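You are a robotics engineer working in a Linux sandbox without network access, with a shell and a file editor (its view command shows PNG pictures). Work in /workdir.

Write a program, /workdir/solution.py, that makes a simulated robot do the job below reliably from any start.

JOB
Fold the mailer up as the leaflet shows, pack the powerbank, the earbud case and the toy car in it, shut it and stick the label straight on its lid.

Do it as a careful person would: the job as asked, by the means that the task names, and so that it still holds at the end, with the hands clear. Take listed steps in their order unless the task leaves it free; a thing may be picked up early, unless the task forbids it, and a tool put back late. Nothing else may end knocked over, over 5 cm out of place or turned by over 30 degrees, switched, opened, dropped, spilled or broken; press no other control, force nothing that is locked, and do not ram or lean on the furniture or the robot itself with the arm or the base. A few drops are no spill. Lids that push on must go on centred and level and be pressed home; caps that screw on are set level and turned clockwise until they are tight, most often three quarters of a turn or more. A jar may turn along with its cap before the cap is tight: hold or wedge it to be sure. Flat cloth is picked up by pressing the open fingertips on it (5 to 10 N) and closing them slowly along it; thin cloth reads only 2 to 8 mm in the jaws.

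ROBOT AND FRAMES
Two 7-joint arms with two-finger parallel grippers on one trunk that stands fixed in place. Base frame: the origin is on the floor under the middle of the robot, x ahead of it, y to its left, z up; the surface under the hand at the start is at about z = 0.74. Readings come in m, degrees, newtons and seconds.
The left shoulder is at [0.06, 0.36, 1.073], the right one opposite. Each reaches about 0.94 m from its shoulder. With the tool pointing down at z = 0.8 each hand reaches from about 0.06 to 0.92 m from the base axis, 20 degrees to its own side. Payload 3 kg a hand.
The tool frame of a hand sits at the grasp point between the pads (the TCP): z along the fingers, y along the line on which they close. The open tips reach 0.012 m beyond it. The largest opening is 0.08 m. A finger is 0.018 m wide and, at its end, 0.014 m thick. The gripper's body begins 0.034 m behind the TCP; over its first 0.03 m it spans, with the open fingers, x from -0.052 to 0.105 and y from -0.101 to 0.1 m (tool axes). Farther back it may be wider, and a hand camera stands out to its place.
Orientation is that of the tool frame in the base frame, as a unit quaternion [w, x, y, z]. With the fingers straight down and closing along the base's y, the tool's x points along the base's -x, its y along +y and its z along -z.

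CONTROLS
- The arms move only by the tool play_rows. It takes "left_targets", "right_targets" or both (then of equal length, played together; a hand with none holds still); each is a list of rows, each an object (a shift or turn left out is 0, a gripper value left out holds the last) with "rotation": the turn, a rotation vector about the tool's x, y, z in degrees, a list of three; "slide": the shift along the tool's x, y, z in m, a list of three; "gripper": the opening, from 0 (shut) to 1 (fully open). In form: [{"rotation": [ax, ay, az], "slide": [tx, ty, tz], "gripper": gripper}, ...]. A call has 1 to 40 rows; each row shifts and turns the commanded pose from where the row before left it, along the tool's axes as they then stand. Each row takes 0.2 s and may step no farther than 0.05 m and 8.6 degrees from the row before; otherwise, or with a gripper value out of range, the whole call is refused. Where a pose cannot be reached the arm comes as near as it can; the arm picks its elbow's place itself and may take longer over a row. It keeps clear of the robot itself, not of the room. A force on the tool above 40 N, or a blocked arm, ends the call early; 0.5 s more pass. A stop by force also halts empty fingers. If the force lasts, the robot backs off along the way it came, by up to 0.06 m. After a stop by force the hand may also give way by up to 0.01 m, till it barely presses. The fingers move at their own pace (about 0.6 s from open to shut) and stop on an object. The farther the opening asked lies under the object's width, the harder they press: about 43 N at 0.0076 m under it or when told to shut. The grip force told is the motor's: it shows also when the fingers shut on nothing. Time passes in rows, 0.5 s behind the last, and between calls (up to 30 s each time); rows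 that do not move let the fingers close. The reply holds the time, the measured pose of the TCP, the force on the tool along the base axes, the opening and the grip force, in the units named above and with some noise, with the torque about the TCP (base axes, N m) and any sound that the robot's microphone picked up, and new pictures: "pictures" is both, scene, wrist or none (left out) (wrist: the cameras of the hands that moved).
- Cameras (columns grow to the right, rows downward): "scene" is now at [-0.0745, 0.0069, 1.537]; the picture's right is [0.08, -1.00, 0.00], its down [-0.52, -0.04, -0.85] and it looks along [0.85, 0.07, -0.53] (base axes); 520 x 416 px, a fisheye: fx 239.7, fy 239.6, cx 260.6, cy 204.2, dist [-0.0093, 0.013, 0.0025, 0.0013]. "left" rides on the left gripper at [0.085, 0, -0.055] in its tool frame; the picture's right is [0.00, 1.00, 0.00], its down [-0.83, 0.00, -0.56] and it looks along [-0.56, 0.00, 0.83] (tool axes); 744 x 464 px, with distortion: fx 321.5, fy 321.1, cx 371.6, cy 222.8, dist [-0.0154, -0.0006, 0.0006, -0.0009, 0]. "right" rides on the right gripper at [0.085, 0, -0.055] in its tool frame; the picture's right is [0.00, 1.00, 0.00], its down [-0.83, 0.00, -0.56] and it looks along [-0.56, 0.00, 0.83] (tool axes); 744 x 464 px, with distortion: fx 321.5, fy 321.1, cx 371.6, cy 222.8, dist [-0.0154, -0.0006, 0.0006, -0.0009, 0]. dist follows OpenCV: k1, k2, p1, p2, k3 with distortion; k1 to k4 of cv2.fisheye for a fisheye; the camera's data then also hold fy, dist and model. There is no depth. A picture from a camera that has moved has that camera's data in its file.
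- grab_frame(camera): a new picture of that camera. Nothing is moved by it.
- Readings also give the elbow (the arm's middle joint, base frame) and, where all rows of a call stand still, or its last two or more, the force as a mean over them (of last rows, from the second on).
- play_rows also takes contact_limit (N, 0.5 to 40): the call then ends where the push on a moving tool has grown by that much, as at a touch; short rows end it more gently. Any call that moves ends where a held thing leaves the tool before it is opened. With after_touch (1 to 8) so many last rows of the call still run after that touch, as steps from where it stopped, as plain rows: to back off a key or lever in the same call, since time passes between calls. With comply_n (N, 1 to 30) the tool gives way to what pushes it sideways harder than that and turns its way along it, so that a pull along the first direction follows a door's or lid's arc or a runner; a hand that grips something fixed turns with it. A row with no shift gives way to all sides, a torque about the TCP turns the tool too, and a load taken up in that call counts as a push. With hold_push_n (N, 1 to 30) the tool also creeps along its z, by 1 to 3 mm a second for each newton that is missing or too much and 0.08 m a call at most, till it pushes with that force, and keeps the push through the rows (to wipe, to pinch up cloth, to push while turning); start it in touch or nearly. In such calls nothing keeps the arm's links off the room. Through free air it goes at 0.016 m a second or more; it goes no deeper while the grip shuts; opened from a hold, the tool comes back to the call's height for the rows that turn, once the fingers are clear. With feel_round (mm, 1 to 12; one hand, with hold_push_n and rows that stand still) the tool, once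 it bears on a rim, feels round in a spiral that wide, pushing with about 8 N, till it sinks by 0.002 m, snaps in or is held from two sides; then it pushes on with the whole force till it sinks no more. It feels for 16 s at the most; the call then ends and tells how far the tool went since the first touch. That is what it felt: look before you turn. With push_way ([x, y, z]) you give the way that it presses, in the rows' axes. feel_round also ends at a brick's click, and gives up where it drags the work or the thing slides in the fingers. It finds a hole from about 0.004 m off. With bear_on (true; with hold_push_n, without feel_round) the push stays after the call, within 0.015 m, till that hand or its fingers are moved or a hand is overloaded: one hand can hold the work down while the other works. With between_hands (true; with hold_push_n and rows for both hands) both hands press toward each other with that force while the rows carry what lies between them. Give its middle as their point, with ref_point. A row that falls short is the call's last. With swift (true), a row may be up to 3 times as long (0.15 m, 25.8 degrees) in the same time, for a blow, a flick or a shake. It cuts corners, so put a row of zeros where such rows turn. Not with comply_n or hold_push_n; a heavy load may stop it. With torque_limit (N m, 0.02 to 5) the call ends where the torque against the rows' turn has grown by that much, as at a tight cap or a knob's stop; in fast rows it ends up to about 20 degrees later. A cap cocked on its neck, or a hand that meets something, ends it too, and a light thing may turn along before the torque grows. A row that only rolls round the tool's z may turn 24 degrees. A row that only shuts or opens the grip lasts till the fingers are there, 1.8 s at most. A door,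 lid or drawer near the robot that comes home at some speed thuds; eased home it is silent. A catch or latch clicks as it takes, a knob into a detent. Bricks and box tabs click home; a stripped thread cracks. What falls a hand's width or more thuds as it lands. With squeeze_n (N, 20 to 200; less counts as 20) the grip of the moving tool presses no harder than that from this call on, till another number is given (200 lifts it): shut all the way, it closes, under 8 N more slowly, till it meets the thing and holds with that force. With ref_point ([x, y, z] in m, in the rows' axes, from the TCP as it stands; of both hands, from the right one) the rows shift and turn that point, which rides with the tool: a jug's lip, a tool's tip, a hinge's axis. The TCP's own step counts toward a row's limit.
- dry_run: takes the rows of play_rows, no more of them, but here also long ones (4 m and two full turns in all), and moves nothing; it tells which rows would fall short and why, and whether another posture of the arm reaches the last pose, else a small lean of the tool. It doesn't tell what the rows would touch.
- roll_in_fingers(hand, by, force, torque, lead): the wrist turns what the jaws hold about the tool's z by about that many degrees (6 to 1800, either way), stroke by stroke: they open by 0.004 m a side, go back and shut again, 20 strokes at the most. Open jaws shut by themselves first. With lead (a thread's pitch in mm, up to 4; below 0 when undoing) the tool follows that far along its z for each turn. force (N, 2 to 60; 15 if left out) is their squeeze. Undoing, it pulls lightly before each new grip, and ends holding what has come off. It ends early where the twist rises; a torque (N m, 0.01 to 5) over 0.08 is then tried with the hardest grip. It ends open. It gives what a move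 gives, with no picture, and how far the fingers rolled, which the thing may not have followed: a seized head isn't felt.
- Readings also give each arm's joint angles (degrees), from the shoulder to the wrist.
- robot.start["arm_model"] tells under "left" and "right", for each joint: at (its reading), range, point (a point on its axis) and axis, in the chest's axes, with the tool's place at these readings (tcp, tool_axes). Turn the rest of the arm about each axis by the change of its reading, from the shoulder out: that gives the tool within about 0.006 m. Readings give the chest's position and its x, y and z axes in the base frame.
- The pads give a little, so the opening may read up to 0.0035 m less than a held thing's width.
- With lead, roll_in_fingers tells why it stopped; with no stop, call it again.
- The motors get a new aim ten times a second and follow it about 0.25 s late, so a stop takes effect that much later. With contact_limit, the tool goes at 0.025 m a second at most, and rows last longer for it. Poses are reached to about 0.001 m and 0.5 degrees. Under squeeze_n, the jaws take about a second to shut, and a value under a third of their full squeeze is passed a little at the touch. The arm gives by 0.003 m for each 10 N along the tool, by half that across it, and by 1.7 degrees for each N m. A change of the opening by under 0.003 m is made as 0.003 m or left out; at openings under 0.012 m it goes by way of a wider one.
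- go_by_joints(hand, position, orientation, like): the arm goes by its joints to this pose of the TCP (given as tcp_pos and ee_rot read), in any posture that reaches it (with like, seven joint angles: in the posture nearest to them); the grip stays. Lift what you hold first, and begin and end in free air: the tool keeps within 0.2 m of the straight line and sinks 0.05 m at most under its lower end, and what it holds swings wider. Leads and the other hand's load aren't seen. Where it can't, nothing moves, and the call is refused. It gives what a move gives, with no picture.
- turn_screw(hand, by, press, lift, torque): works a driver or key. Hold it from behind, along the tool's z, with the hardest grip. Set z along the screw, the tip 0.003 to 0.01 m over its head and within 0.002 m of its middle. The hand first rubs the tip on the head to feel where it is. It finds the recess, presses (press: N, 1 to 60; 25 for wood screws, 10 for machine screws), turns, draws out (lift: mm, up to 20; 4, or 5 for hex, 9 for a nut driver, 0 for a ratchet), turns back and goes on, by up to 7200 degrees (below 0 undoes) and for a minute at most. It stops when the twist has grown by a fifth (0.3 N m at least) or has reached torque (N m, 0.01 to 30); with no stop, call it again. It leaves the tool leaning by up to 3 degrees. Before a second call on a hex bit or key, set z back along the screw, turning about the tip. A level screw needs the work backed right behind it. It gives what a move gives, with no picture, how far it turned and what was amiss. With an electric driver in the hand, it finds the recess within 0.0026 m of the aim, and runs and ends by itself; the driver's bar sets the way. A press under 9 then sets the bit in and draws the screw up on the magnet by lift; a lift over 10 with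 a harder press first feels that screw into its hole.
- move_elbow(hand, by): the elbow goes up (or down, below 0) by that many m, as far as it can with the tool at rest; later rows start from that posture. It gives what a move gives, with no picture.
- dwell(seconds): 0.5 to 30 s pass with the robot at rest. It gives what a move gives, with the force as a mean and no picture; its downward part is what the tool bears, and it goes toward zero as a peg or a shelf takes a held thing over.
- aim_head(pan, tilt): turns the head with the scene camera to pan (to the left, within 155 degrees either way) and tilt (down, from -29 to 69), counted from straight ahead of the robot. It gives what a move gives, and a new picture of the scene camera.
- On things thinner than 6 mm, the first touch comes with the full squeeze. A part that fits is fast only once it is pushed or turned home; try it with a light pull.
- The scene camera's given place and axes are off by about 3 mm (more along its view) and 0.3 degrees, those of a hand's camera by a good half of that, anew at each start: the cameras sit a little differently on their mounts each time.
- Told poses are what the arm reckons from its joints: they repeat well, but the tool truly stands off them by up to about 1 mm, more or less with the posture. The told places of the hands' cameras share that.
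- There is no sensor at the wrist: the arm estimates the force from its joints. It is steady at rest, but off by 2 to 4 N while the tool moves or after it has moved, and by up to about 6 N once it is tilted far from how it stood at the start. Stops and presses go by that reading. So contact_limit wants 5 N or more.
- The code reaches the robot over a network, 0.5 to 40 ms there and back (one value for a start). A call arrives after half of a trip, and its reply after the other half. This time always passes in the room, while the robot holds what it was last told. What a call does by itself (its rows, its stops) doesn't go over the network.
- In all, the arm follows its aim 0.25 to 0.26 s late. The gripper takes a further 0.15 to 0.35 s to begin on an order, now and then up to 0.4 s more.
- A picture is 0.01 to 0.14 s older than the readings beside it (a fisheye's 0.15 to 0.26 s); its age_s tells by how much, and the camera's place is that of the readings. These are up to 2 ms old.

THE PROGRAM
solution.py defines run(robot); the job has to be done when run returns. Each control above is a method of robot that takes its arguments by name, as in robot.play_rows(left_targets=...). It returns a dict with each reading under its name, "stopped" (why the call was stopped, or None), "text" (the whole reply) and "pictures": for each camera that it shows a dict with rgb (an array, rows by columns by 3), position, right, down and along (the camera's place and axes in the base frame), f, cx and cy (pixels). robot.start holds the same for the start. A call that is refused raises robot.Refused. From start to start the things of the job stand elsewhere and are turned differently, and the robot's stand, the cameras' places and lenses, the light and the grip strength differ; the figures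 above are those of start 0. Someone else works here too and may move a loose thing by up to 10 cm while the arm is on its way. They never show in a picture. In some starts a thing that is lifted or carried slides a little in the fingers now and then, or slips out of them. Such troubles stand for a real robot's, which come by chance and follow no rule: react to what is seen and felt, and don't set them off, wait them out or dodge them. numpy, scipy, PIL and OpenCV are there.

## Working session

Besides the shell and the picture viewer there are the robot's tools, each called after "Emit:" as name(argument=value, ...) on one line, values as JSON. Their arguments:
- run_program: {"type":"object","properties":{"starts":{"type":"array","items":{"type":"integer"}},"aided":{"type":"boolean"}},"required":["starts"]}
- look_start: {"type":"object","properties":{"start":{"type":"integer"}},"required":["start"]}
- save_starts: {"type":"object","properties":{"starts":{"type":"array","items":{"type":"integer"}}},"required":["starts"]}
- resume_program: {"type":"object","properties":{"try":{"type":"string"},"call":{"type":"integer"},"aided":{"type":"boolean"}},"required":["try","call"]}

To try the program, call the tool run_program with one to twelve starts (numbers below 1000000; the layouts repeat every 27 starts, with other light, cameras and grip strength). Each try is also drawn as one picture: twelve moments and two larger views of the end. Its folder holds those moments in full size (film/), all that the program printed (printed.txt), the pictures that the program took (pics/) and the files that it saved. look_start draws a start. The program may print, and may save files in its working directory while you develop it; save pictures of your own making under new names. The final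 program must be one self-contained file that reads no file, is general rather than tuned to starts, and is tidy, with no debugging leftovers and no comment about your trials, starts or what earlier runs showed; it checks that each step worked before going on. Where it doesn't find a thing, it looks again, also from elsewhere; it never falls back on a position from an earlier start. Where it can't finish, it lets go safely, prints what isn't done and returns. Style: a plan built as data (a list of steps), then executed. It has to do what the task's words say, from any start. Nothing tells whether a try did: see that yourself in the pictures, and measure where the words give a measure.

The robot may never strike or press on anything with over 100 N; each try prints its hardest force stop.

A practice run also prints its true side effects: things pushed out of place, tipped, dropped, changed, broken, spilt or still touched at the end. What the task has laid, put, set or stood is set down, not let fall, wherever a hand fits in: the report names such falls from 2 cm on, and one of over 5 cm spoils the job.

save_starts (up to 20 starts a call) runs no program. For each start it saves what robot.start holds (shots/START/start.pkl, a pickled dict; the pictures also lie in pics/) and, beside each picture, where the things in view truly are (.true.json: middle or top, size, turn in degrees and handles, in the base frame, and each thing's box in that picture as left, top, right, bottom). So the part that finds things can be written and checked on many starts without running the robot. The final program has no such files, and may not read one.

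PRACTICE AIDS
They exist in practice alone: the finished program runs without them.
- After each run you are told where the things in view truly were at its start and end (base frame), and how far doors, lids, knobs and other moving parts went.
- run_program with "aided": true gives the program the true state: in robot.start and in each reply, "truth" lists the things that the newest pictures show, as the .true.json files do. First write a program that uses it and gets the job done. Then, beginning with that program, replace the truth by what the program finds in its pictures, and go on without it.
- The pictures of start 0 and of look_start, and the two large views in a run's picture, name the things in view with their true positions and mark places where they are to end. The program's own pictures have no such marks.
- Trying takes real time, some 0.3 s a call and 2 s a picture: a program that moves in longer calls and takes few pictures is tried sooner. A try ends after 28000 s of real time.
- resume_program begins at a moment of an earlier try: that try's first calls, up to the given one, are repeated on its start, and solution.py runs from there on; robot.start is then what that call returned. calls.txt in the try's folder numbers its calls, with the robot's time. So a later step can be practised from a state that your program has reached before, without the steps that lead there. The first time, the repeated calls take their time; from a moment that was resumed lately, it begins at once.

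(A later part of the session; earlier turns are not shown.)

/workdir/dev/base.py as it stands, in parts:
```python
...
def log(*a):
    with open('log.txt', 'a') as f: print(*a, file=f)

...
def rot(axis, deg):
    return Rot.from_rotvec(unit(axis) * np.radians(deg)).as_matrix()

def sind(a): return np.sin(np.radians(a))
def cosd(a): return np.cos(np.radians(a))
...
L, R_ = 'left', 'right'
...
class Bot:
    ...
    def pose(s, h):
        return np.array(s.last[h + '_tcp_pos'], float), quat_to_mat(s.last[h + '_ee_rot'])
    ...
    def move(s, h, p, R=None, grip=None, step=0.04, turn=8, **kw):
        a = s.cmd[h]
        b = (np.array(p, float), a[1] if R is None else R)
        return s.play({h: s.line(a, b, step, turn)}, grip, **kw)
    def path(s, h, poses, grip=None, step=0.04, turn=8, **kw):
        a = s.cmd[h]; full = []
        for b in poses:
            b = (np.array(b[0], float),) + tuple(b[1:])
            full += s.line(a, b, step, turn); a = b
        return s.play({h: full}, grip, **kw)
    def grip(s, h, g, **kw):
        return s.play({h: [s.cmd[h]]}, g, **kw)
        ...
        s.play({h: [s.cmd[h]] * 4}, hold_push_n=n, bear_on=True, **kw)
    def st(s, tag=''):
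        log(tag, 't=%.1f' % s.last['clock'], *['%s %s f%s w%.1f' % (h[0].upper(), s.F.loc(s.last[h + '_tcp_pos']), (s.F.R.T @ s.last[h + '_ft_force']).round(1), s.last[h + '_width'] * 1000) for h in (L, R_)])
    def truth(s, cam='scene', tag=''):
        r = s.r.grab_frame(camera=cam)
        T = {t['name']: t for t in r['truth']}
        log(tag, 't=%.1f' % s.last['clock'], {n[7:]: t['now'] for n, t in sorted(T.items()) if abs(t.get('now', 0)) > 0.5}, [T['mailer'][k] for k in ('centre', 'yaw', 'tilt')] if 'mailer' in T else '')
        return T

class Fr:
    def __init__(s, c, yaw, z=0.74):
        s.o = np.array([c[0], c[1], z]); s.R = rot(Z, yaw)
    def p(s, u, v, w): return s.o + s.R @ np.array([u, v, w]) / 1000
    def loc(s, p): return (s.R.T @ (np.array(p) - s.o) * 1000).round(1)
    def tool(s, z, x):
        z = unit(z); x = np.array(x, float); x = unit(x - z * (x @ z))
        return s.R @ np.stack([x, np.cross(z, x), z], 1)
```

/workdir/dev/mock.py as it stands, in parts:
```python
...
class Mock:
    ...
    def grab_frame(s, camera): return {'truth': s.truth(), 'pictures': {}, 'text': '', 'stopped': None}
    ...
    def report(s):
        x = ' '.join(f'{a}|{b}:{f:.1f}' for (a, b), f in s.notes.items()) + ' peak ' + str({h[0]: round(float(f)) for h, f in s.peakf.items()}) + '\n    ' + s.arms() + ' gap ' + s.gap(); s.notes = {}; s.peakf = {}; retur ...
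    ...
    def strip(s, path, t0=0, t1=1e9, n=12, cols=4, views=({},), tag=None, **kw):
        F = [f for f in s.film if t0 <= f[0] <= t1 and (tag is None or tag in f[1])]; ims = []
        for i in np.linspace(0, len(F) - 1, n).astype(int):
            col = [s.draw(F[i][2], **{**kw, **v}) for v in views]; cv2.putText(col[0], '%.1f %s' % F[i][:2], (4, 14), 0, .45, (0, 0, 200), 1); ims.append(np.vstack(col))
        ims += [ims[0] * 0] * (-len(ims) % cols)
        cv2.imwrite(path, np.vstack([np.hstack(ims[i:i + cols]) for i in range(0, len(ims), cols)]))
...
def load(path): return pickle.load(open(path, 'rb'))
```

```bash
cd /workdir && cat >> dev/base.py <<'E'

HAND = {1: R_, -1: L}
def grip_pose(F, tip, yaw=0, lean=0, pitch=0, at=(0, 0, 12), gap=None, side=1):
    """tool point `at` (mm) placed at mailer point tip; for the right hand, mirrored by side=-1.
    yaw 0: camera toward front (y along -u), 90: camera outward; lean: top outward; pitch: top toward lid"""
    R = rot(X, -pitch) @ rot(Y, lean * side) @ rot(Z, yaw * side) @ np.array([[0, -1, 0], [-1, 0, 0], [0, 0, -1.]])
    p = np.array([tip[0] * side, tip[1], tip[2]]) - R @ np.array([at[0], at[1] * side, at[2]])
    return (F.p(*p), F.R @ R, None if gap is None else gap / 80)
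E
cat > dev/fold.py <<'E'
def hold(b, s, u, v, yaw=90, lean=15, pitch=0, gap=80, n=18, w=2.8):
    G = lambda w: grip_pose(b.F, (u, v, w), yaw, lean, pitch, (7.5 if lean else -7.5 if pitch else 0, 0, 12), gap, s)
    h = HAND[s]
    b.path(h, [G(w + 110), G(w + 4)])
    b.path(h, [G(w - n * 0.3)], step=0.001); b.st('hold')

def rise(b, s, dz=110):
    h = HAND[s]; b.move(h, b.cmd[h][0] + [0, 0, dz / 1000], step=0.02)

def front1(b):
    hold(b, -1, 60, 70)
    G = lambda v, w: grip_pose(b.F, (-30, v, w), 0, 0, 0, (-9, 46, 12), 80)
    b.path(R_, [G(-130, 100), G(-130, -6)])
    b.path(R_, [G(-124, -6)], step=0.003); b.path(R_, [G(-120, -6)], step=0.001); b.st('push')
    b.path(R_, [G(-59 - 61 * cosd(a), 63 * sind(a) - 6) for a in range(3, 46, 3)], step=0.002); b.st(); b.truth()
    b.path(R_, [G(-59 - 61 * cosd(a), 63 * sind(a) - 6 - (a - 45) * .1) for a in range(50, 101, 5)], step=0.005); b.st(); b.truth()
    b.path(R_, [G(-59 - 61 * cosd(a), 63 * sind(a) - 12) for a in range(100, 40, -10)] + [G(-125, 30)], step=0.01); b.truth()

def front2(b, peak=143):
    rise(b, -1, 20)
    hold(b, -1, 60, 165)
    G = lambda v, w: grip_pose(b.F, (-30, v, w), 0, 0, 0, (-9, 46, 12), 80)
    arc = lambda a, r=54: G(-59 - r * cosd(a) - 1.4 * sind(a), 1.4 + r * sind(a) - 1.4 * cosd(a))
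    b.path(R_, [arc(a) for a in range(35, 126, 5)], step=0.005); b.st()
    b.path(R_, [arc(a) for a in range(126, peak + 1)], step=0.001); b.st(); b.truth()
    b.path(R_, [arc(a) for a in range(peak, 50, -10)], step=0.01); b.truth()
    rise(b, 1); rise(b, -1)

def back(b, peak=143):
    hold(b, -1, 192, 0, gap=76, n=22)
    G = lambda v, w, u=-45, pitch=0: grip_pose(b.F, (u, v, w), 90, 0, pitch, (0, 13, 12), 0)
    b.path(R_, [G(300, 150), G(300, 6)])
    b.path(R_, [G(300, .5), G(291, .5)], step=0.001); b.st('push')
    arc = lambda a, r, *k: G(59 + r * cosd(a) + 1.4 * sind(a), 1.4 + r * sind(a) - 1.4 * cosd(a), *k)
    b.path(R_, [arc(a, 232 - a * .15) for a in range(1, 11)], step=0.002); b.st(); b.truth()
    b.path(R_, [arc(a, 232 - a * .15) for a in range(12, 51, 2)], step=0.005); b.st(); b.truth()
    b.path(R_, [arc(a, max(218, 232 - a * .15), -45, max(0, (a - 80) * .55)) for a in range(55, 136, 5)], step=0.01); b.st(); b.truth()
    b.path(R_, [arc(133, 170, -30, 30), arc(129, 55, -10, 30)], step=0.005); b.st(); b.truth()
    b.path(R_, [arc(a, 55, -10, 30) for a in range(130, peak + 1)], step=0.001); b.st(); b.truth()
    b.path(R_, [arc(129, 55, -10, 30), arc(133, 170, -30, 30), arc(135, 215, -45, 30)], step=0.005); b.st(); b.truth()
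    b.path(R_, [arc(a, 218, -45, 30) for a in range(130, 55, -5)], step=0.02); b.st(); b.truth()
E
cat > dev/mrun.py <<'E'
"""python3 dev/mrun.py from|- step[,step] [k=v ...]"""
import sys,time,os; sys.path.insert(0,'dev')
import base, mock, pickle
base.log=print
from base import *
exec(open('dev/fold.py').read())
kw={a.split('=')[0]:eval(a.split('=')[1]) for a in sys.argv[3:]}
view=kw.pop('view',{})
os.makedirs('/tmp/ck',exist_ok=True)
if sys.argv[1]=='-':
    r=mock.Mock(**kw); b=Bot(r); b.F=Fr(kw.get('pose',[0.47,0]),-90)
else:
    b=pickle.load(open(f'/tmp/ck/{sys.argv[1]}.pkl','rb')); r=b.r
t0=r.d.time
for n in sys.argv[2].split(';'):
    print('==',n); r.tag=n.split('(')[0]; t=time.time()
    T=r.truth()[0]; b.F=Fr(T['centre'],T['yaw'])
    eval(n if '(' in n else n+'(b)'); print('   ',r.report(),'%.0fs'%(time.time()-t))
    pickle.dump(b,open(f'/tmp/ck/{r.tag}.pkl','wb'))
r.strip('v/a.png',**{'t0':t0+3,'n':16,'scale':750,'size':(400,300),**view})
E
python3 dev/mrun.py - "front1;front2;back"
```

```text
== front1
hold t=6.0 L [-56.1  70.   16.2] f[ 3.1  0.  18.7] w80.0 R [360.  30. 310.] f[0. 0. 0.] w80.0
push t=11.9 L [-56.6  70.3  16.2] f[-0.1  1.9 18.3] w80.0 R [  16.4 -130.4    6. ] f[ 2.4 -9.5  0. ] w80.0
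 t=18.4 L [-56.6  70.2  16.2] f[-0.3  1.4 18.3] w80.0 R [  16.1 -112.1   50.9] f[ 0.9 -6.7  1.1] w80.0
 t=18.4 {'front wall': 44.9} [[0.4714, -0.0001, 0.7414], -89.7, 0]
 t=23.3 L [-56.6  70.1  16.2] f[-0.1  0.5 18.3] w80.0 R [ 16.  -58.   63.9] f[-0.2 -3.8  4.5] w80.0
 t=23.3 {'front wall': 100.6} [[0.4715, -0.0001, 0.7414], -89.6, 0]
 t=26.6 {'front wall': 49.4} [[0.4715, -0.0001, 0.7414], -89.6, 0]
    L.tip|base:12.0 L.tip|back wall:9.3 R.tip|front wall:4.6 peak {'l': 20, 'r': 13}
    {'lim': (18, 'rJ4=156@7.4'), 'arm': (-0.022, 'wrist-l7@23.4'), 'err': (0, 'r@9.8')} gap 0 L.body-R.body@16.6 7s
== front2
hold t=31.9 L [-56.1 165.   16.2] f[ 3.   0.1 18.7] w80.0 R [  15.  -135.6   42. ] f[0. 0. 0.] w80.0
 t=37.0 L [-56.4 165.1  16.2] f[ 0.6  0.7 18.4] w80.0 R [ 16.  -38.8  58.9] f[ 0.3 -4.4  1.7] w80.0
 t=41.1 L [-56.8 165.9  16.2] f[-1.6  6.2 18.1] w79.9 R [ 16.5 -28.2  49.1] f[  3.5 -16.5   7. ] w80.0
 t=41.1 {'front wall': 137.1, 'left front ear': -5.1, 'right front ear': -5.1} [[0.4733, -0.0009, 0.7416], -89.2, 0]
 t=43.6 {'front wall': 72.0} [[0.4732, -0.0008, 0.7414], -89.2, 0]
    L.tip|lid:9.4 L.tip|back wall:3.7 R.tip|front wall:10.8 peak {'l': 19, 'r': 19}
    {'lim': (27, 'rJ4=147@26.8'), 'arm': (0.023, 'wrist-l6@40.4'), 'err': (0, 'r@46.8')} gap 62 L.body-R.block@41.2 3s
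== back
hold t=52.0 L [-188.4    0.    16. ] f[ 1.7  0.  22. ] w76.0 R [  14.4 -103.3  165.7] f[0. 0. 0.] w80.0
push t=59.2 L [-188.8   -0.3   16. ] f[-0.9 -2.2 21.7] w76.0 R [-44.5 305.3  12.6] f[3.2 8.9 0.9] w-0.0
 t=65.5 L [-188.7   -0.1   16. ] f[-0.3 -0.8 21.7] w76.0 R [-44.8 299.7  52. ] f[1.3 3.  0. ] w-0.0
 t=65.5 {'back wall': 5.0, 'front wall': 72.0, 'lid': 5.3, 'tuck flap': 2.4} [[0.4692, -0.0003, 0.7414], -90.0, 0]
 t=74.0 L [-188.7   -0.    16. ] f[-0.  -0.  21.8] w76.0 R [-45.  217.4 184.5] f[0. 0. 0.] w-0.0
 t=74.0 {'front wall': 72.0, 'lid': 2.0} [[0.4673, -0.0003, 0.7414], -90.4, 0]
 t=81.3 L [-188.7    0.    16. ] f[-0.   0.  21.8] w76.0 R [-45.  -76.9 160.4] f[0. 0. 0.] w-0.0
 t=81.3 {'front wall': 72.0, 'lid': 2.0} [[0.4673, -0.0003, 0.7414], -90.4, 0]
 t=88.8 L [-188.7    0.    16. ] f[-0.   0.  21.8] w76.0 R [-10.   42.7  48.9] f[0. 0. 0.] w-0.0
 t=88.8 {'front wall': 72.0, 'lid': 2.0} [[0.4673, -0.0003, 0.7414], -90.4, 0]
 t=92.1 L [-188.7    0.    16. ] f[-0.   0.  21.8] w76.0 R [-10.   33.2  39.5] f[0. 0. 0.] w-0.0
 t=92.1 {'front wall': 72.0, 'lid': 2.0} [[0.4673, -0.0003, 0.7414], -90.4, 0]
 t=100.0 L [-188.7    0.    16. ] f[-0.   0.  21.8] w76.0 R [-45.  -74.8 158.3] f[0. 0. 0.] w-0.0
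 t=100.0 {'front wall': 72.0, 'lid': 2.0} [[0.4673, -0.0003, 0.7414], -90.4, 0]
 t=103.5 L [-188.7    0.    16. ] f[-0.   0.  21.8] w76.0 R [-45.  186.5 193.4] f[0. 0. 0.] w-0.0
 t=103.5 {'front wall': 72.0, 'lid': 2.0} [[0.4673, -0.0003, 0.7414], -90.4, 0]
    L.tip|left inner wall:12.9 R.tip|tuck flap:10.9 peak {'l': 25, 'r': 13}
    {'lim': (18, 'rJ2=81@55.6'), 'arm': (-0.009, 'wrist-block@80.4'), 'err': (32, 'r@56.8')} gap 0 L.link7-R.block@80.4 8s
```

View /workdir/v/a.png

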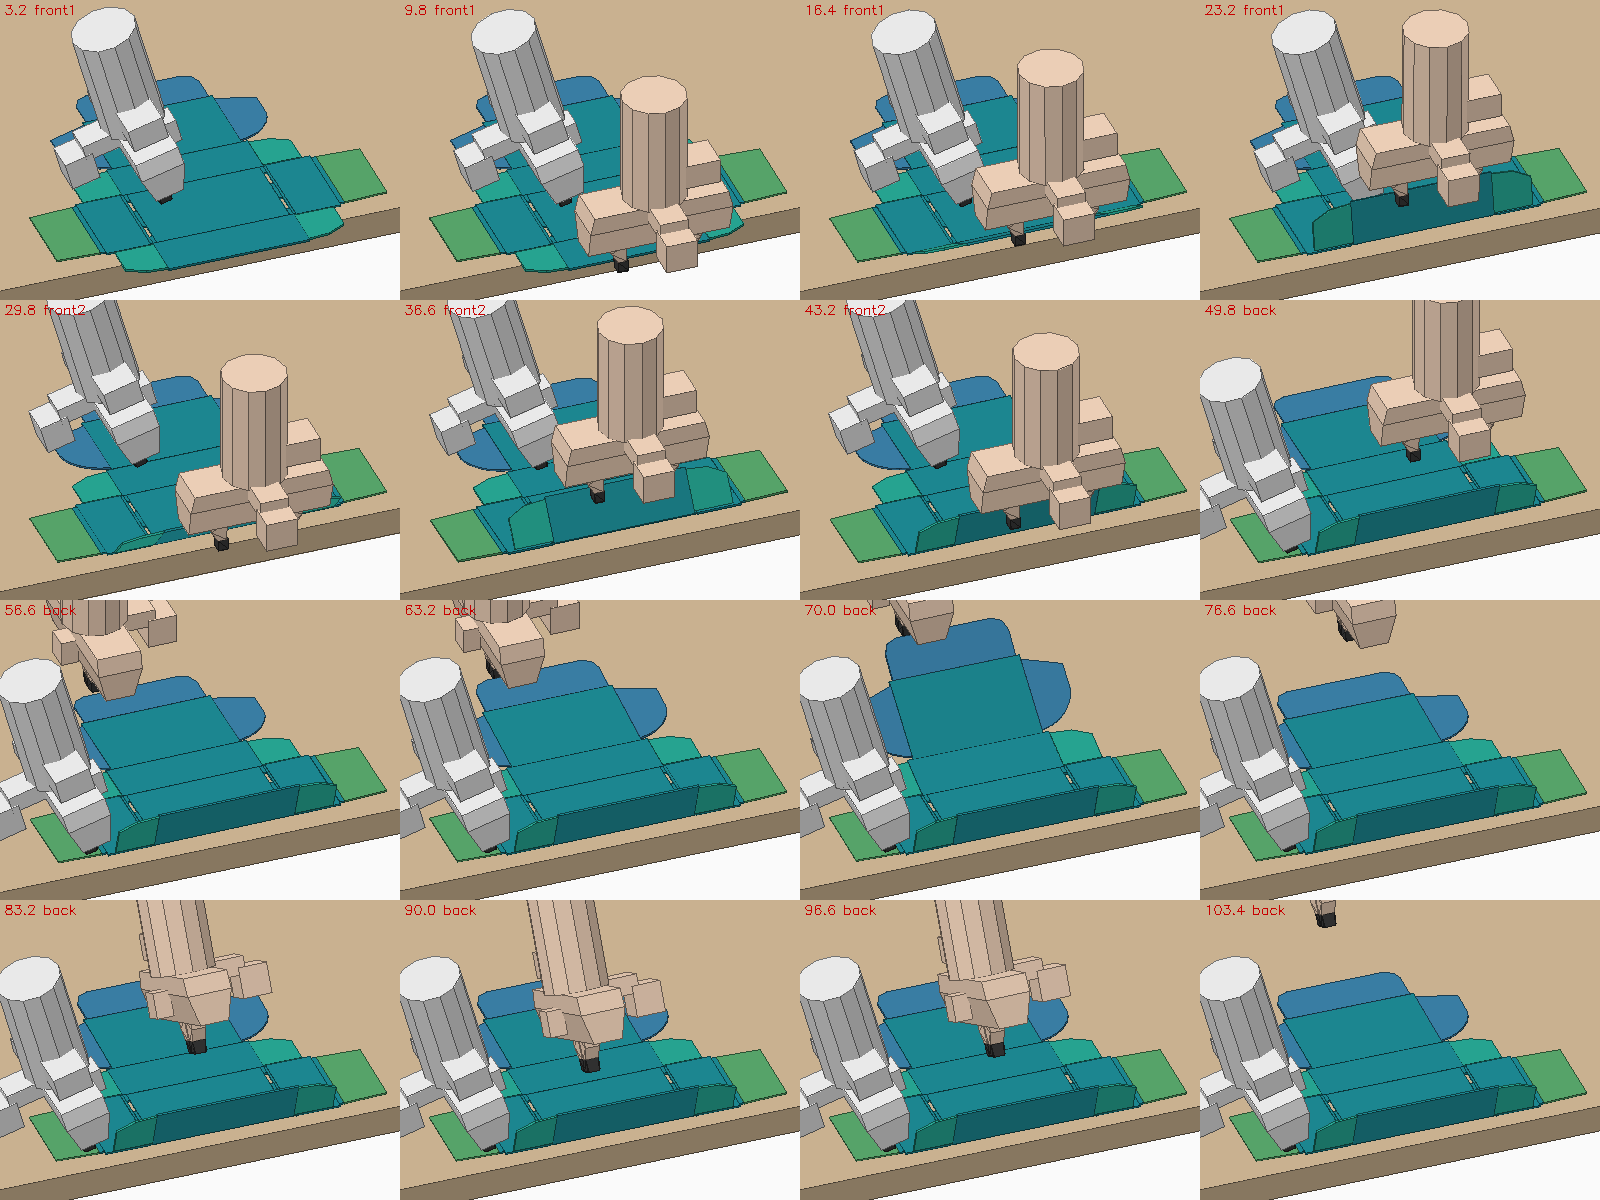

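```bash
cd /workdir && cat > dev/fold.py <<'E'
def hold(b, s, u, v, yaw=90, lean=16, pitch=0, gap=80, n=18, w=2.8, above=110):
    G = lambda w: grip_pose(b.F, (u, v, w), yaw, lean, pitch, (7.5 if lean else -7.5 if pitch else 0, 0, 12), gap, s)
    h = HAND[s]
    b.path(h, [G(w + above), G(w + 20)]); b.path(h, [G(w + 4)], step=0.008)
    b.path(h, [G(w - n * 0.3)], step=0.001); b.st('hold')

def rise(b, s, dz=110):
    h = HAND[s]; b.move(h, b.cmd[h][0] + [0, 0, dz / 1000], step=0.02)

def front1(b):
    hold(b, -1, 70, 80)
    G = lambda v, w: grip_pose(b.F, (-25, v, w), -6, 5, 0, (-9, 46, 12), 80)
    b.path(R_, [G(-130, 100), G(-130, -6)])
    b.path(R_, [G(-124, -6)], step=0.003); b.path(R_, [G(-119, -6)], step=0.001); b.st('push')
    b.path(R_, [G(-59 - 60 * cosd(a), 63 * sind(a) - 6) for a in range(3, 46, 3)], step=0.002); b.st(); b.truth()
    b.path(R_, [G(-59 - 60 * cosd(a), 63 * sind(a) - 6 - (a - 45) * .1) for a in range(50, 76, 5)], step=0.005); b.st(); b.truth()
    b.path(R_, [G(-59 - 63 * cosd(a), 63 * sind(a) - 12) for a in range(70, 30, -10)] + [G(-128, 15)], step=0.01); b.truth()

def front2(b, peak=143):
    rise(b, -1, 25)
    hold(b, -1, 60, 170, above=20)
    G = lambda v, w: grip_pose(b.F, (-25, v, w), -3, 0, 0, (-9, 46, 12), 80)
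    arc = lambda a, r=54: G(-59 - r * cosd(a) - 1.4 * sind(a), 1.4 + r * sind(a) - 1.4 * cosd(a))
    b.path(R_, [G(-59 - 62 * cosd(a), 63 * sind(a) - 8) for a in range(25, 91, 5)] + [arc(a, 55 - (a - 90) * .1) for a in range(95, 126, 5)], step=0.005); b.st()
    b.path(R_, [arc(a, 55 - (a - 90) * .1) for a in range(126, peak + 1)], step=0.001); b.st(); b.truth()
    b.path(R_, [arc(a, 52) for a in range(peak, 50, -10)], step=0.01); b.truth()
    rise(b, 1, 90); rise(b, -1, 60)

def flap(b):
    G = lambda v, w, gap=0: grip_pose(b.F, (45, v, w), 90, 0, 0, (0, 13, 12), gap, -1)
    b.path(L, [G(300, 60)])
    hold(b, 1, 45, -40, 0, 0)
    b.path(L, [G(300, 6)])
    b.path(L, [G(300, GAP), G(289.5, GAP)], step=0.001); b.st('push')
    b.path(L, [G(236.5 + 53 * cosd(a), GAP + 53 * sind(a)) for a in range(3, 46, 3)], step=0.0015); b.st(); b.truth()
    b.path(L, [G(236.5 + 52 * cosd(a), 52 * sind(a)) for a in range(50, 91, 5)], step=0.003); b.st(); b.truth()
    b.path(L, [G(236.5 + 56 * cosd(a), 50 * sind(a)) for a in range(80, 31, -10)] + [G(290, 35), G(290, 70)], step=0.01); b.truth()
GAP = 0.5
def back(b, peak=140):
    def G(th, lam, fl, gap=0):
        p = np.array([59, 1.4]) + 63 * np.array([cosd(th), sind(th)]) + 114.5 * np.array([cosd(lam), sind(lam)]) + 42 * np.array([cosd(fl), sind(fl)])
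        return grip_pose(b.F, (45, *p), 90, 0, 90 - fl, (0, 0, 0), gap, -1)
    p, R, _ = G(0, 0, 60)
    b.path(L, [(p - R[:, 2] * 0.04, R, .7), (p, R, .7)], step=0.01); b.grip(L, 0); b.st('pinch'); b.truth()
    for seg in ([(a, a, 60) for a in range(3, 46, 3)], [(48, 38, 55), (55, 20, 50), (62, 0, 45), (70, -15, 40), (75, -18, 40)], [(85, 10, 45), (100, 40, 60), (115, 55, 70), (128, 68, 75)]):
        b.path(L, [G(*k) for k in seg], step=0.006, turn=4); b.st(); b.truth()
    b.path(L, [G(peak + 4, 75, 80)], step=0.001); b.st(); b.truth()
    b.path(L, [G(*k) for k in [(128, 68, 75), (100, 45, 70), (75, 30, 70)]], step=0.01); b.st(); b.truth()
    b.grip(L, .6); p, R = b.cmd[L]; b.move(L, p - R[:, 2] * .05, step=.01); b.truth()
    rise(b, 1)
E
python3 dev/mrun.py - "front1;front2;flap;back" "pose=(0.45,0.1,-90)" "view=dict(t0=45,az=-60,el=20,at=(0,90,90),scale=650)"
```

```text
Traceback (most recent call last):
  File "/workdir/dev/mrun.py", line 7, in <module>
    kw={a.split('=')[0]:eval(a.split('=')[1]) for a in sys.argv[3:]}
                        ~~~~^^^^^^^^^^^^^^^^^
  File "<string>", line 1
    dict(t0
        ^
SyntaxError: '(' was never closed
```

View /workdir/v/a.png

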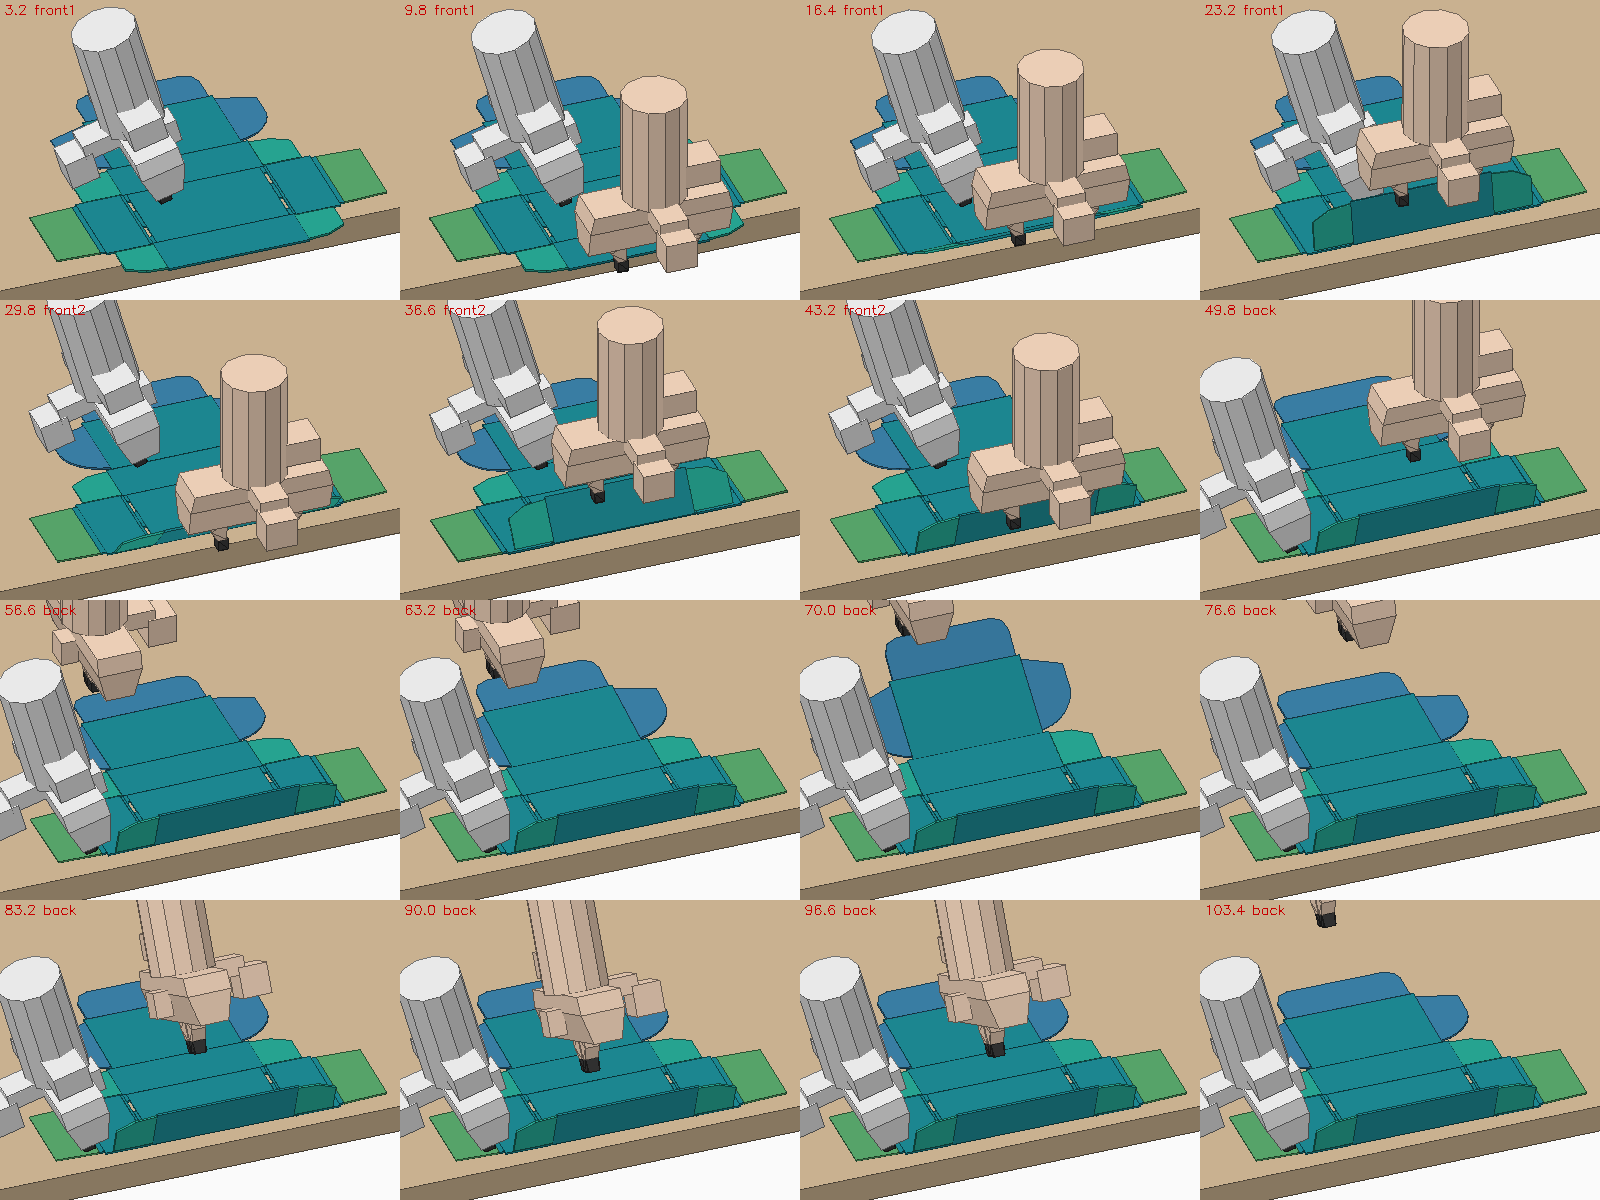

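```bash
cd /workdir && sed -i "s/eval(a.split('=')\[1\])/eval(a.split('=',1)[1])/" dev/mrun.py && python3 - <<'E'
s=open('dev/base.py').read()
a=s.index("    def st(s, tag=''):"); z=s.index("class Fr:")
s=s[:a]+'''    def st(s, tag=''):
        f = lambda v, k='%.1f': ' '.join(k % x for x in v)
        log(tag, 't%.0f' % s.last['clock'], *['%s[%s] f[%s] w%.0f' % (h[0].upper(), f(s.F.loc(s.last[h + '_tcp_pos'])), f(s.F.R.T @ s.last[h + '_ft_force'], '%.0f'), s.last[h + '_width'] * 1000) for h in (L, R_)])
    def truth(s, cam='scene', tag=''):
        T = {}
        for c in cam.split():
            T.update({t['name']: t for t in s.r.grab_frame(camera=c)['truth']})
        ab = lambda n: ''.join(w[0] for w in n.split()[1:]).upper()
        log('     >', tag, ' '.join('%s=%.0f' % (ab(n), t['now']) for n, t in sorted(T.items()) if abs(t.get('now', 0)) > 0.9), [T['mailer'][k] for k in ('centre', 'yaw', 'tilt')] if 'mailer' in T else '')
        return T

'''+s[z:]
open('dev/base.py','w').write(s)
E
python3 dev/mrun.py - "front1;front2;flap;back" "pose=(0.45,0.1,-90)" "view=dict(t0=45,az=-60,el=20,at=(0,90,90),scale=560,size=(330,260),n=12)"
```

```text
== front1
hold t7 L[-66.3 80.0 16.3] f[3 -0 19] w80 R[460.0 50.0 310.0] f[0 0 0] w80
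push t14 L[-66.8 80.5 16.3] f[-0 3 18] w80 R[20.9 -134.5 2.1] f[1 -12 0] w80
 t20 L[-66.9 80.4 16.3] f[-0 3 18] w80 R[20.7 -116.2 47.0] f[0 -7 1] w80
     >  FW=45 [[0.4518, 0.0997, 0.7414], -89.6, 0]
 t23 L[-66.9 80.2 16.3] f[-0 2 18] w80 R[20.7 -89.1 61.4] f[-0 -5 5] w80
     >  FW=75 [[0.4519, 0.0997, 0.7414], -89.5, 0]
     >  FW=34 [[0.4519, 0.0997, 0.7414], -89.5, 0]
    L.tip|base:11.3 L.tip|back wall:6.7 L.tip|lid:3.5 R.tip|front wall:13.4 peak {'l': 21, 'r': 14}
    {'lim': (20, 'rJ4=154@8.6'), 'arm': (0.033, 'wrist-l7@23.0'), 'err': (0, 'r@9.8')} gap 0 L.body-R.body@21.4 6s
== front2
hold t32 L[-56.4 170.0 16.3] f[3 0 19] w80 R[19.1 -143.8 23.0] f[0 0 0] w80
 t39 L[-56.8 170.1 16.3] f[0 1 18] w80 R[20.5 -42.6 57.0] f[0 -4 2] w80
 t44 L[-56.8 170.1 16.3] f[-0 0 18] w80 R[20.5 -32.8 47.8] f[0 -8 11] w80
     >  FW=137 LFE=-4 RFE=-4 [[0.4522, 0.0997, 0.7414], -89.5, 0]
     >  FW=72 [[0.4526, 0.0996, 0.7414], -89.5, 0]
    L.tip|lid:9.4 R.tip|front wall:14.9 L.tip|back wall:0.3 peak {'l': 19, 'r': 16}
    {'lim': (38, 'rJ4=136@25.8'), 'arm': (0.041, 'fore-l7@43.8'), 'err': (0, 'r@48.6')} gap 72 L.body-R.body@43.0 4s
== flap
hold t55 L[-45.0 313.0 72.0] f[0 0 0] w-0 R[45.0 -40.0 14.8] f[-0 0 18] w80
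push t60 L[-45.4 304.6 12.7] f[-2 14 0] w-0 R[45.3 -41.0 14.8] f[2 -7 19] w80
 t66 L[-45.0 287.0 50.0] f[0 0 0] w-0 R[45.2 -41.0 14.8] f[2 -7 16] w80
     >  FW=72 TF=13 [[0.4496, 0.0993, 0.7414], -88.9, 0]
 t70 L[-45.0 249.5 64.0] f[0 0 0] w-0 R[45.2 -40.7 14.8] f[1 -4 18] w80
     >  FW=72 TF=13 [[0.4497, 0.0993, 0.7414], -88.9, 0]
     >  FW=72 TF=13 [[0.4497, 0.0993, 0.7414], -88.9, 0]
    R.tip|base:4.7 L.tip|tuck flap:20.7 peak {'l': 21, 'r': 23}
    {'lim': (39, 'lJ2=60@57.0'), 'arm': (0.054, 'fore-l7@49.8'), 'err': (0, 'r@73.0')} gap 1000  7s
== back
pinch t76 L[-45.0 257.5 37.8] f[0 0 0] w-0 R[44.5 -38.0 14.8] f[1 -3 18] w80
     >  FW=72 TF=13 [[0.4498, 0.0993, 0.7414], -88.9, 0]
 t83 L[-45.0 205.5 163.3] f[0 0 0] w-0 R[44.5 -37.8 14.8] f[0 -2 18] w80
     >  FW=72 TF=13 [[0.4498, 0.0993, 0.7414], -88.9, 0]
 t88 L[-45.0 216.7 54.3] f[0 1 2] w-0 R[44.5 -37.7 14.8] f[0 -1 18] w80
     >  FW=72 TF=13 [[0.4498, 0.0993, 0.7414], -88.9, 0]
 t97 L[-45.0 74.0 197.8] f[0 0 0] w-0 R[44.5 -37.7 14.8] f[0 -1 18] w80
     >  FW=72 TF=13 [[0.4498, 0.0993, 0.7414], -88.9, 0]
 t103 L[-45.0 45.0 190.4] f[0 0 0] w-0 R[44.4 -37.6 14.8] f[0 -0 18] w80
     >  FW=72 TF=13 [[0.4498, 0.0993, 0.7414], -88.9, 0]
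 t107 L[-45.0 188.8 159.0] f[0 0 0] w-0 R[44.4 -37.6 14.8] f[0 -0 18] w80
     >  FW=72 TF=13 [[0.4498, 0.0993, 0.7414], -88.9, 0]
     >  FW=72 TF=13 [[0.4498, 0.0993, 0.7414], -88.9, 0]
    R.tip|base:2.5 L.tip|tuck flap:4.5 L.body|table:1.4 peak {'l': 13, 'r': 19}
    {'lim': (13, 'lJ2=86@87.8'), 'arm': (0.011, 'body-l7@102.6'), 'err': (22, 'l@87.4')} gap 0 L.block-R.link7@104.2 7s
```

```bash
cd /workdir && python3 - <<'E'
s=open('dev/fold.py').read()
a=s.index("def flap(b):")
s=s[:a]+'''def touch(b, h, G, w0=4, w1=-3):
    b.path(h, [G(w0)], step=0.01)
    b.path(h, [G(w1)], step=0.001, contact_limit=6)
    dw = (b.pose(h)[0][2] - G(0)[0][2]) * 1000; b.st('touch %.1f' % dw)
    return dw

def flap(b):
    G = lambda v, w, gap=0: grip_pose(b.F, (45, v, w), 90, 0, 0, (0, 13, 12), gap, -1)
    b.path(L, [G(300, 60)])
    hold(b, 1, 47, -40, 0, 0)
    g = touch(b, L, lambda w: G(300, w)) + GAP
    b.path(L, [G(300, g), G(289.5, g)], step=0.001); b.st('push')
    b.path(L, [G(236.5 + 53 * cosd(a), g + 53 * sind(a)) for a in range(3, 31, 3)], step=0.001); b.st(); b.truth('left')
    b.path(L, [G(300, 20), G(300, 3)], step=0.004); b.path(L, [G(300, 1.5), G(290, 1.5)], step=0.001); b.st(); b.truth('left')
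    b.path(L, [G(236.5 + 53 * cosd(a + 7), 53 * sind(a + 7) - 5 - a * .08) for a in range(3, 40, 3)], step=0.0015); b.st(); b.truth('left')
    b.path(L, [G(236.5 + 54 * cosd(a), 54 * sind(a) - 9) for a in range(50, 101, 5)], step=0.003); b.st(); b.truth('left')
    b.path(L, [G(236.5 + 56 * cosd(a), 50 * sind(a) - 5) for a in range(80, 31, -10)] + [G(290, 30), G(290, 70)], step=0.01); b.truth('left')
GAP = 0.4
def back(b, peak=140):
    def G(th, lam, fl=90, gap=0):
        p = np.array([59, 1.4]) + 63 * np.array([cosd(th), sind(th)]) + 114.5 * np.array([cosd(lam), sind(lam)]) + 42 * np.array([cosd(fl), sind(fl)])
        return grip_pose(b.F, (58, *p), 90, 8, 90 - fl, (0, 0, 0), gap, -1)
    p, R, _ = G(0, 0); dv = b.F.R[:, 1]
    b.path(L, [(p + dv * .02 + Z * .04, R, 1), (p + dv * .02 - Z * .008, R, 1)], step=0.01)
    b.path(L, [(p - dv * .035, R, 1)], step=0.005)
    for k in (.6, .3, .1): b.path(L, [(p - dv * (.04 * k - .004), R, k)], step=0.01)
    b.grip(L, 0); b.st('pinch'); b.truth('left')
    for seg in ([(a, a) for a in range(3, 31, 3)], [(40, 25), (50, 15), (60, 0), (70, -12), (78, -15)], [(88, 10), (100, 40), (115, 55), (128, 68)]):
        b.path(L, [G(*k) for k in seg], step=0.005, turn=4); b.st(); b.truth()
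    b.path(L, [G(peak + 4, 75)], step=0.001); b.st(); b.truth()
    b.path(L, [G(*k) for k in [(128, 68), (100, 45), (75, 30)]], step=0.01); b.st()
    b.grip(L, .6); rise(b, -1, 40); b.truth()
    rise(b, 1)
'''
s=s.replace("hold(b, -1, 70, 80)","hold(b, -1, 74, 82)")
open('dev/fold.py','w').write(s)
E
python3 dev/mrun.py front2 "flap;back" "view=dict(az=-60,el=20,at=(0,90,90),scale=560,size=(330,260),n=12)"
cat > dev/mk <<'E'
#!/bin/bash
# dev/mk "step;step"  -> solution.py for an aided real run
cd /workdir; cat dev/base.py dev/fold.py > solution.py
cat >> solution.py <<X

def run(robot):
    b = Bot(robot)
    for n in """$1""".split(';'):
        log('==', n)
        T = b.truth(); b.F = Fr(T['mailer']['centre'], T['mailer']['yaw'])
        eval(n if '(' in n else n + '(b)')
X
E
chmod +x dev/mk; dev/mk "front1;front2;flap;back"
```

```text
== flap
hold t55 L[-45.0 313.0 72.0] f[0 0 0] w-0 R[47.0 -40.0 14.8] f[-0 0 18] w80
  ! ['stopped in row 7 (left hand): the force on the tool changed by as much as was asked']
touch -0.0 t59 L[-45.0 313.0 12.0] f[0 0 6] w-0 R[47.0 -40.0 14.8] f[-0 0 18] w80
push t61 L[-45.3 304.9 12.0] f[-2 16 5] w-0 R[47.2 -40.9 14.8] f[2 -6 18] w80
 t68 L[-45.3 297.5 37.6] f[-2 14 2] w-0 R[47.4 -41.8 14.8] f[3 -12 17] w80
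     >  FW=72 L=1 TF=21 [[0.4488, 0.0992, 0.7414], -88.7, 0]
 t74 L[-45.0 303.1 12.0] f[-0 1 1] w-0 R[47.2 -40.7 14.8] f[1 -5 18] w80
     >  FW=72 TF=4 [[0.4494, 0.0993, 0.7414], -88.7, 0]
 t79 L[-45.1 288.7 42.7] f[-1 16 8] w-0 R[47.3 -41.2 14.8] f[2 -8 18] w80
     >  FW=72 TF=41 [[0.4482, 0.0993, 0.7414], -88.4, 0]
 t84 L[-45.0 240.8 55.3] f[0 5 3] w-0 R[47.2 -40.8 14.8] f[1 -5 18] w80
     >  FW=72 TF=96 [[0.4482, 0.0994, 0.7414], -88.3, 0]
     >  FW=72 TF=47 [[0.4482, 0.0994, 0.7414], -88.3, 0]
    R.tip|base:5.4 L.tip|table:3.8 L.tip|tuck flap:21.3 peak {'l': 22, 'r': 50}
    {'lim': (39, 'lJ2=60@57.4'), 'arm': (0.054, 'fore-l7@49.8'), 'err': (0, 'r@87.0')} gap 1000  12s
== back
pinch t96 L[-58.0 236.7 42.0] f[1 3 1] w2 R[46.2 -36.7 14.8] f[-0 -0 18] w80
     >  FW=72 TF=89 [[0.4482, 0.0995, 0.7414], -88.3, 0]
  ! ['stopped in row 16 (left hand): force over 40 N']
 t99 L[-57.2 220.2 109.4] f[0 -4 -3] w2 R[46.1 -36.2 15.1] f[-0 1 16] w80
     >  BW=17 FW=72 L=8 TF=63 [[0.4453, 0.0997, 0.7421], -88.6, 1]
  ! ['stopped in row 7 (left hand): force over 40 N']
 t101 L[-57.8 210.4 127.5] f[5 -19 -12] w2 R[46.2 -36.5 15.4] f[-1 6 33] w80
     >  BW=25 FW=72 L=6 TF=57 [[0.4466, 0.0986, 0.7426], -88.1, 1]
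  ! ['stopped in row 2 (left hand): force over 40 N']
 t102 L[-57.2 201.1 125.5] f[-1 18 8] w1 R[46.0 -36.0 15.5] f[-1 -9 9] w80
     >  BW=24 FW=72 L=7 TF=56 [[0.4376, 0.0975, 0.7431], -88.0, 2]
  ! ['stopped in row 1 (left hand): force over 40 N']
 t103 L[-56.7 199.8 123.5] f[-2 10 4] w2 R[46.0 -35.8 15.7] f[1 -5 5] w80
     >  BW=26 FW=72 L=6 TF=56 [[0.4363, 0.0974, 0.7428], -88.1, 1]
  ! ['stopped in row 1 (left hand): force over 40 N']
 t103 L[-56.1 193.6 123.9] f[13 -29 -19] w1 R[45.9 -35.8 15.8] f[-6 17 49] w80
     >  BW=6 FW=72 TF=47 [[0.4318, 0.0963, 0.7414], -88.0, 0]
    R.tip|base:36.9 L.tip|tuck flap:65.8 L.fing|tuck flap:1.3 peak {'l': 69, 'r': 110}
    {'lim': (45, 'rJ4=129@106.4'), 'arm': (0.06, 'wrist-l7@106.8'), 'err': (0, 'r@99.6')} gap 99 L.body-R.body@106.8 6s
```

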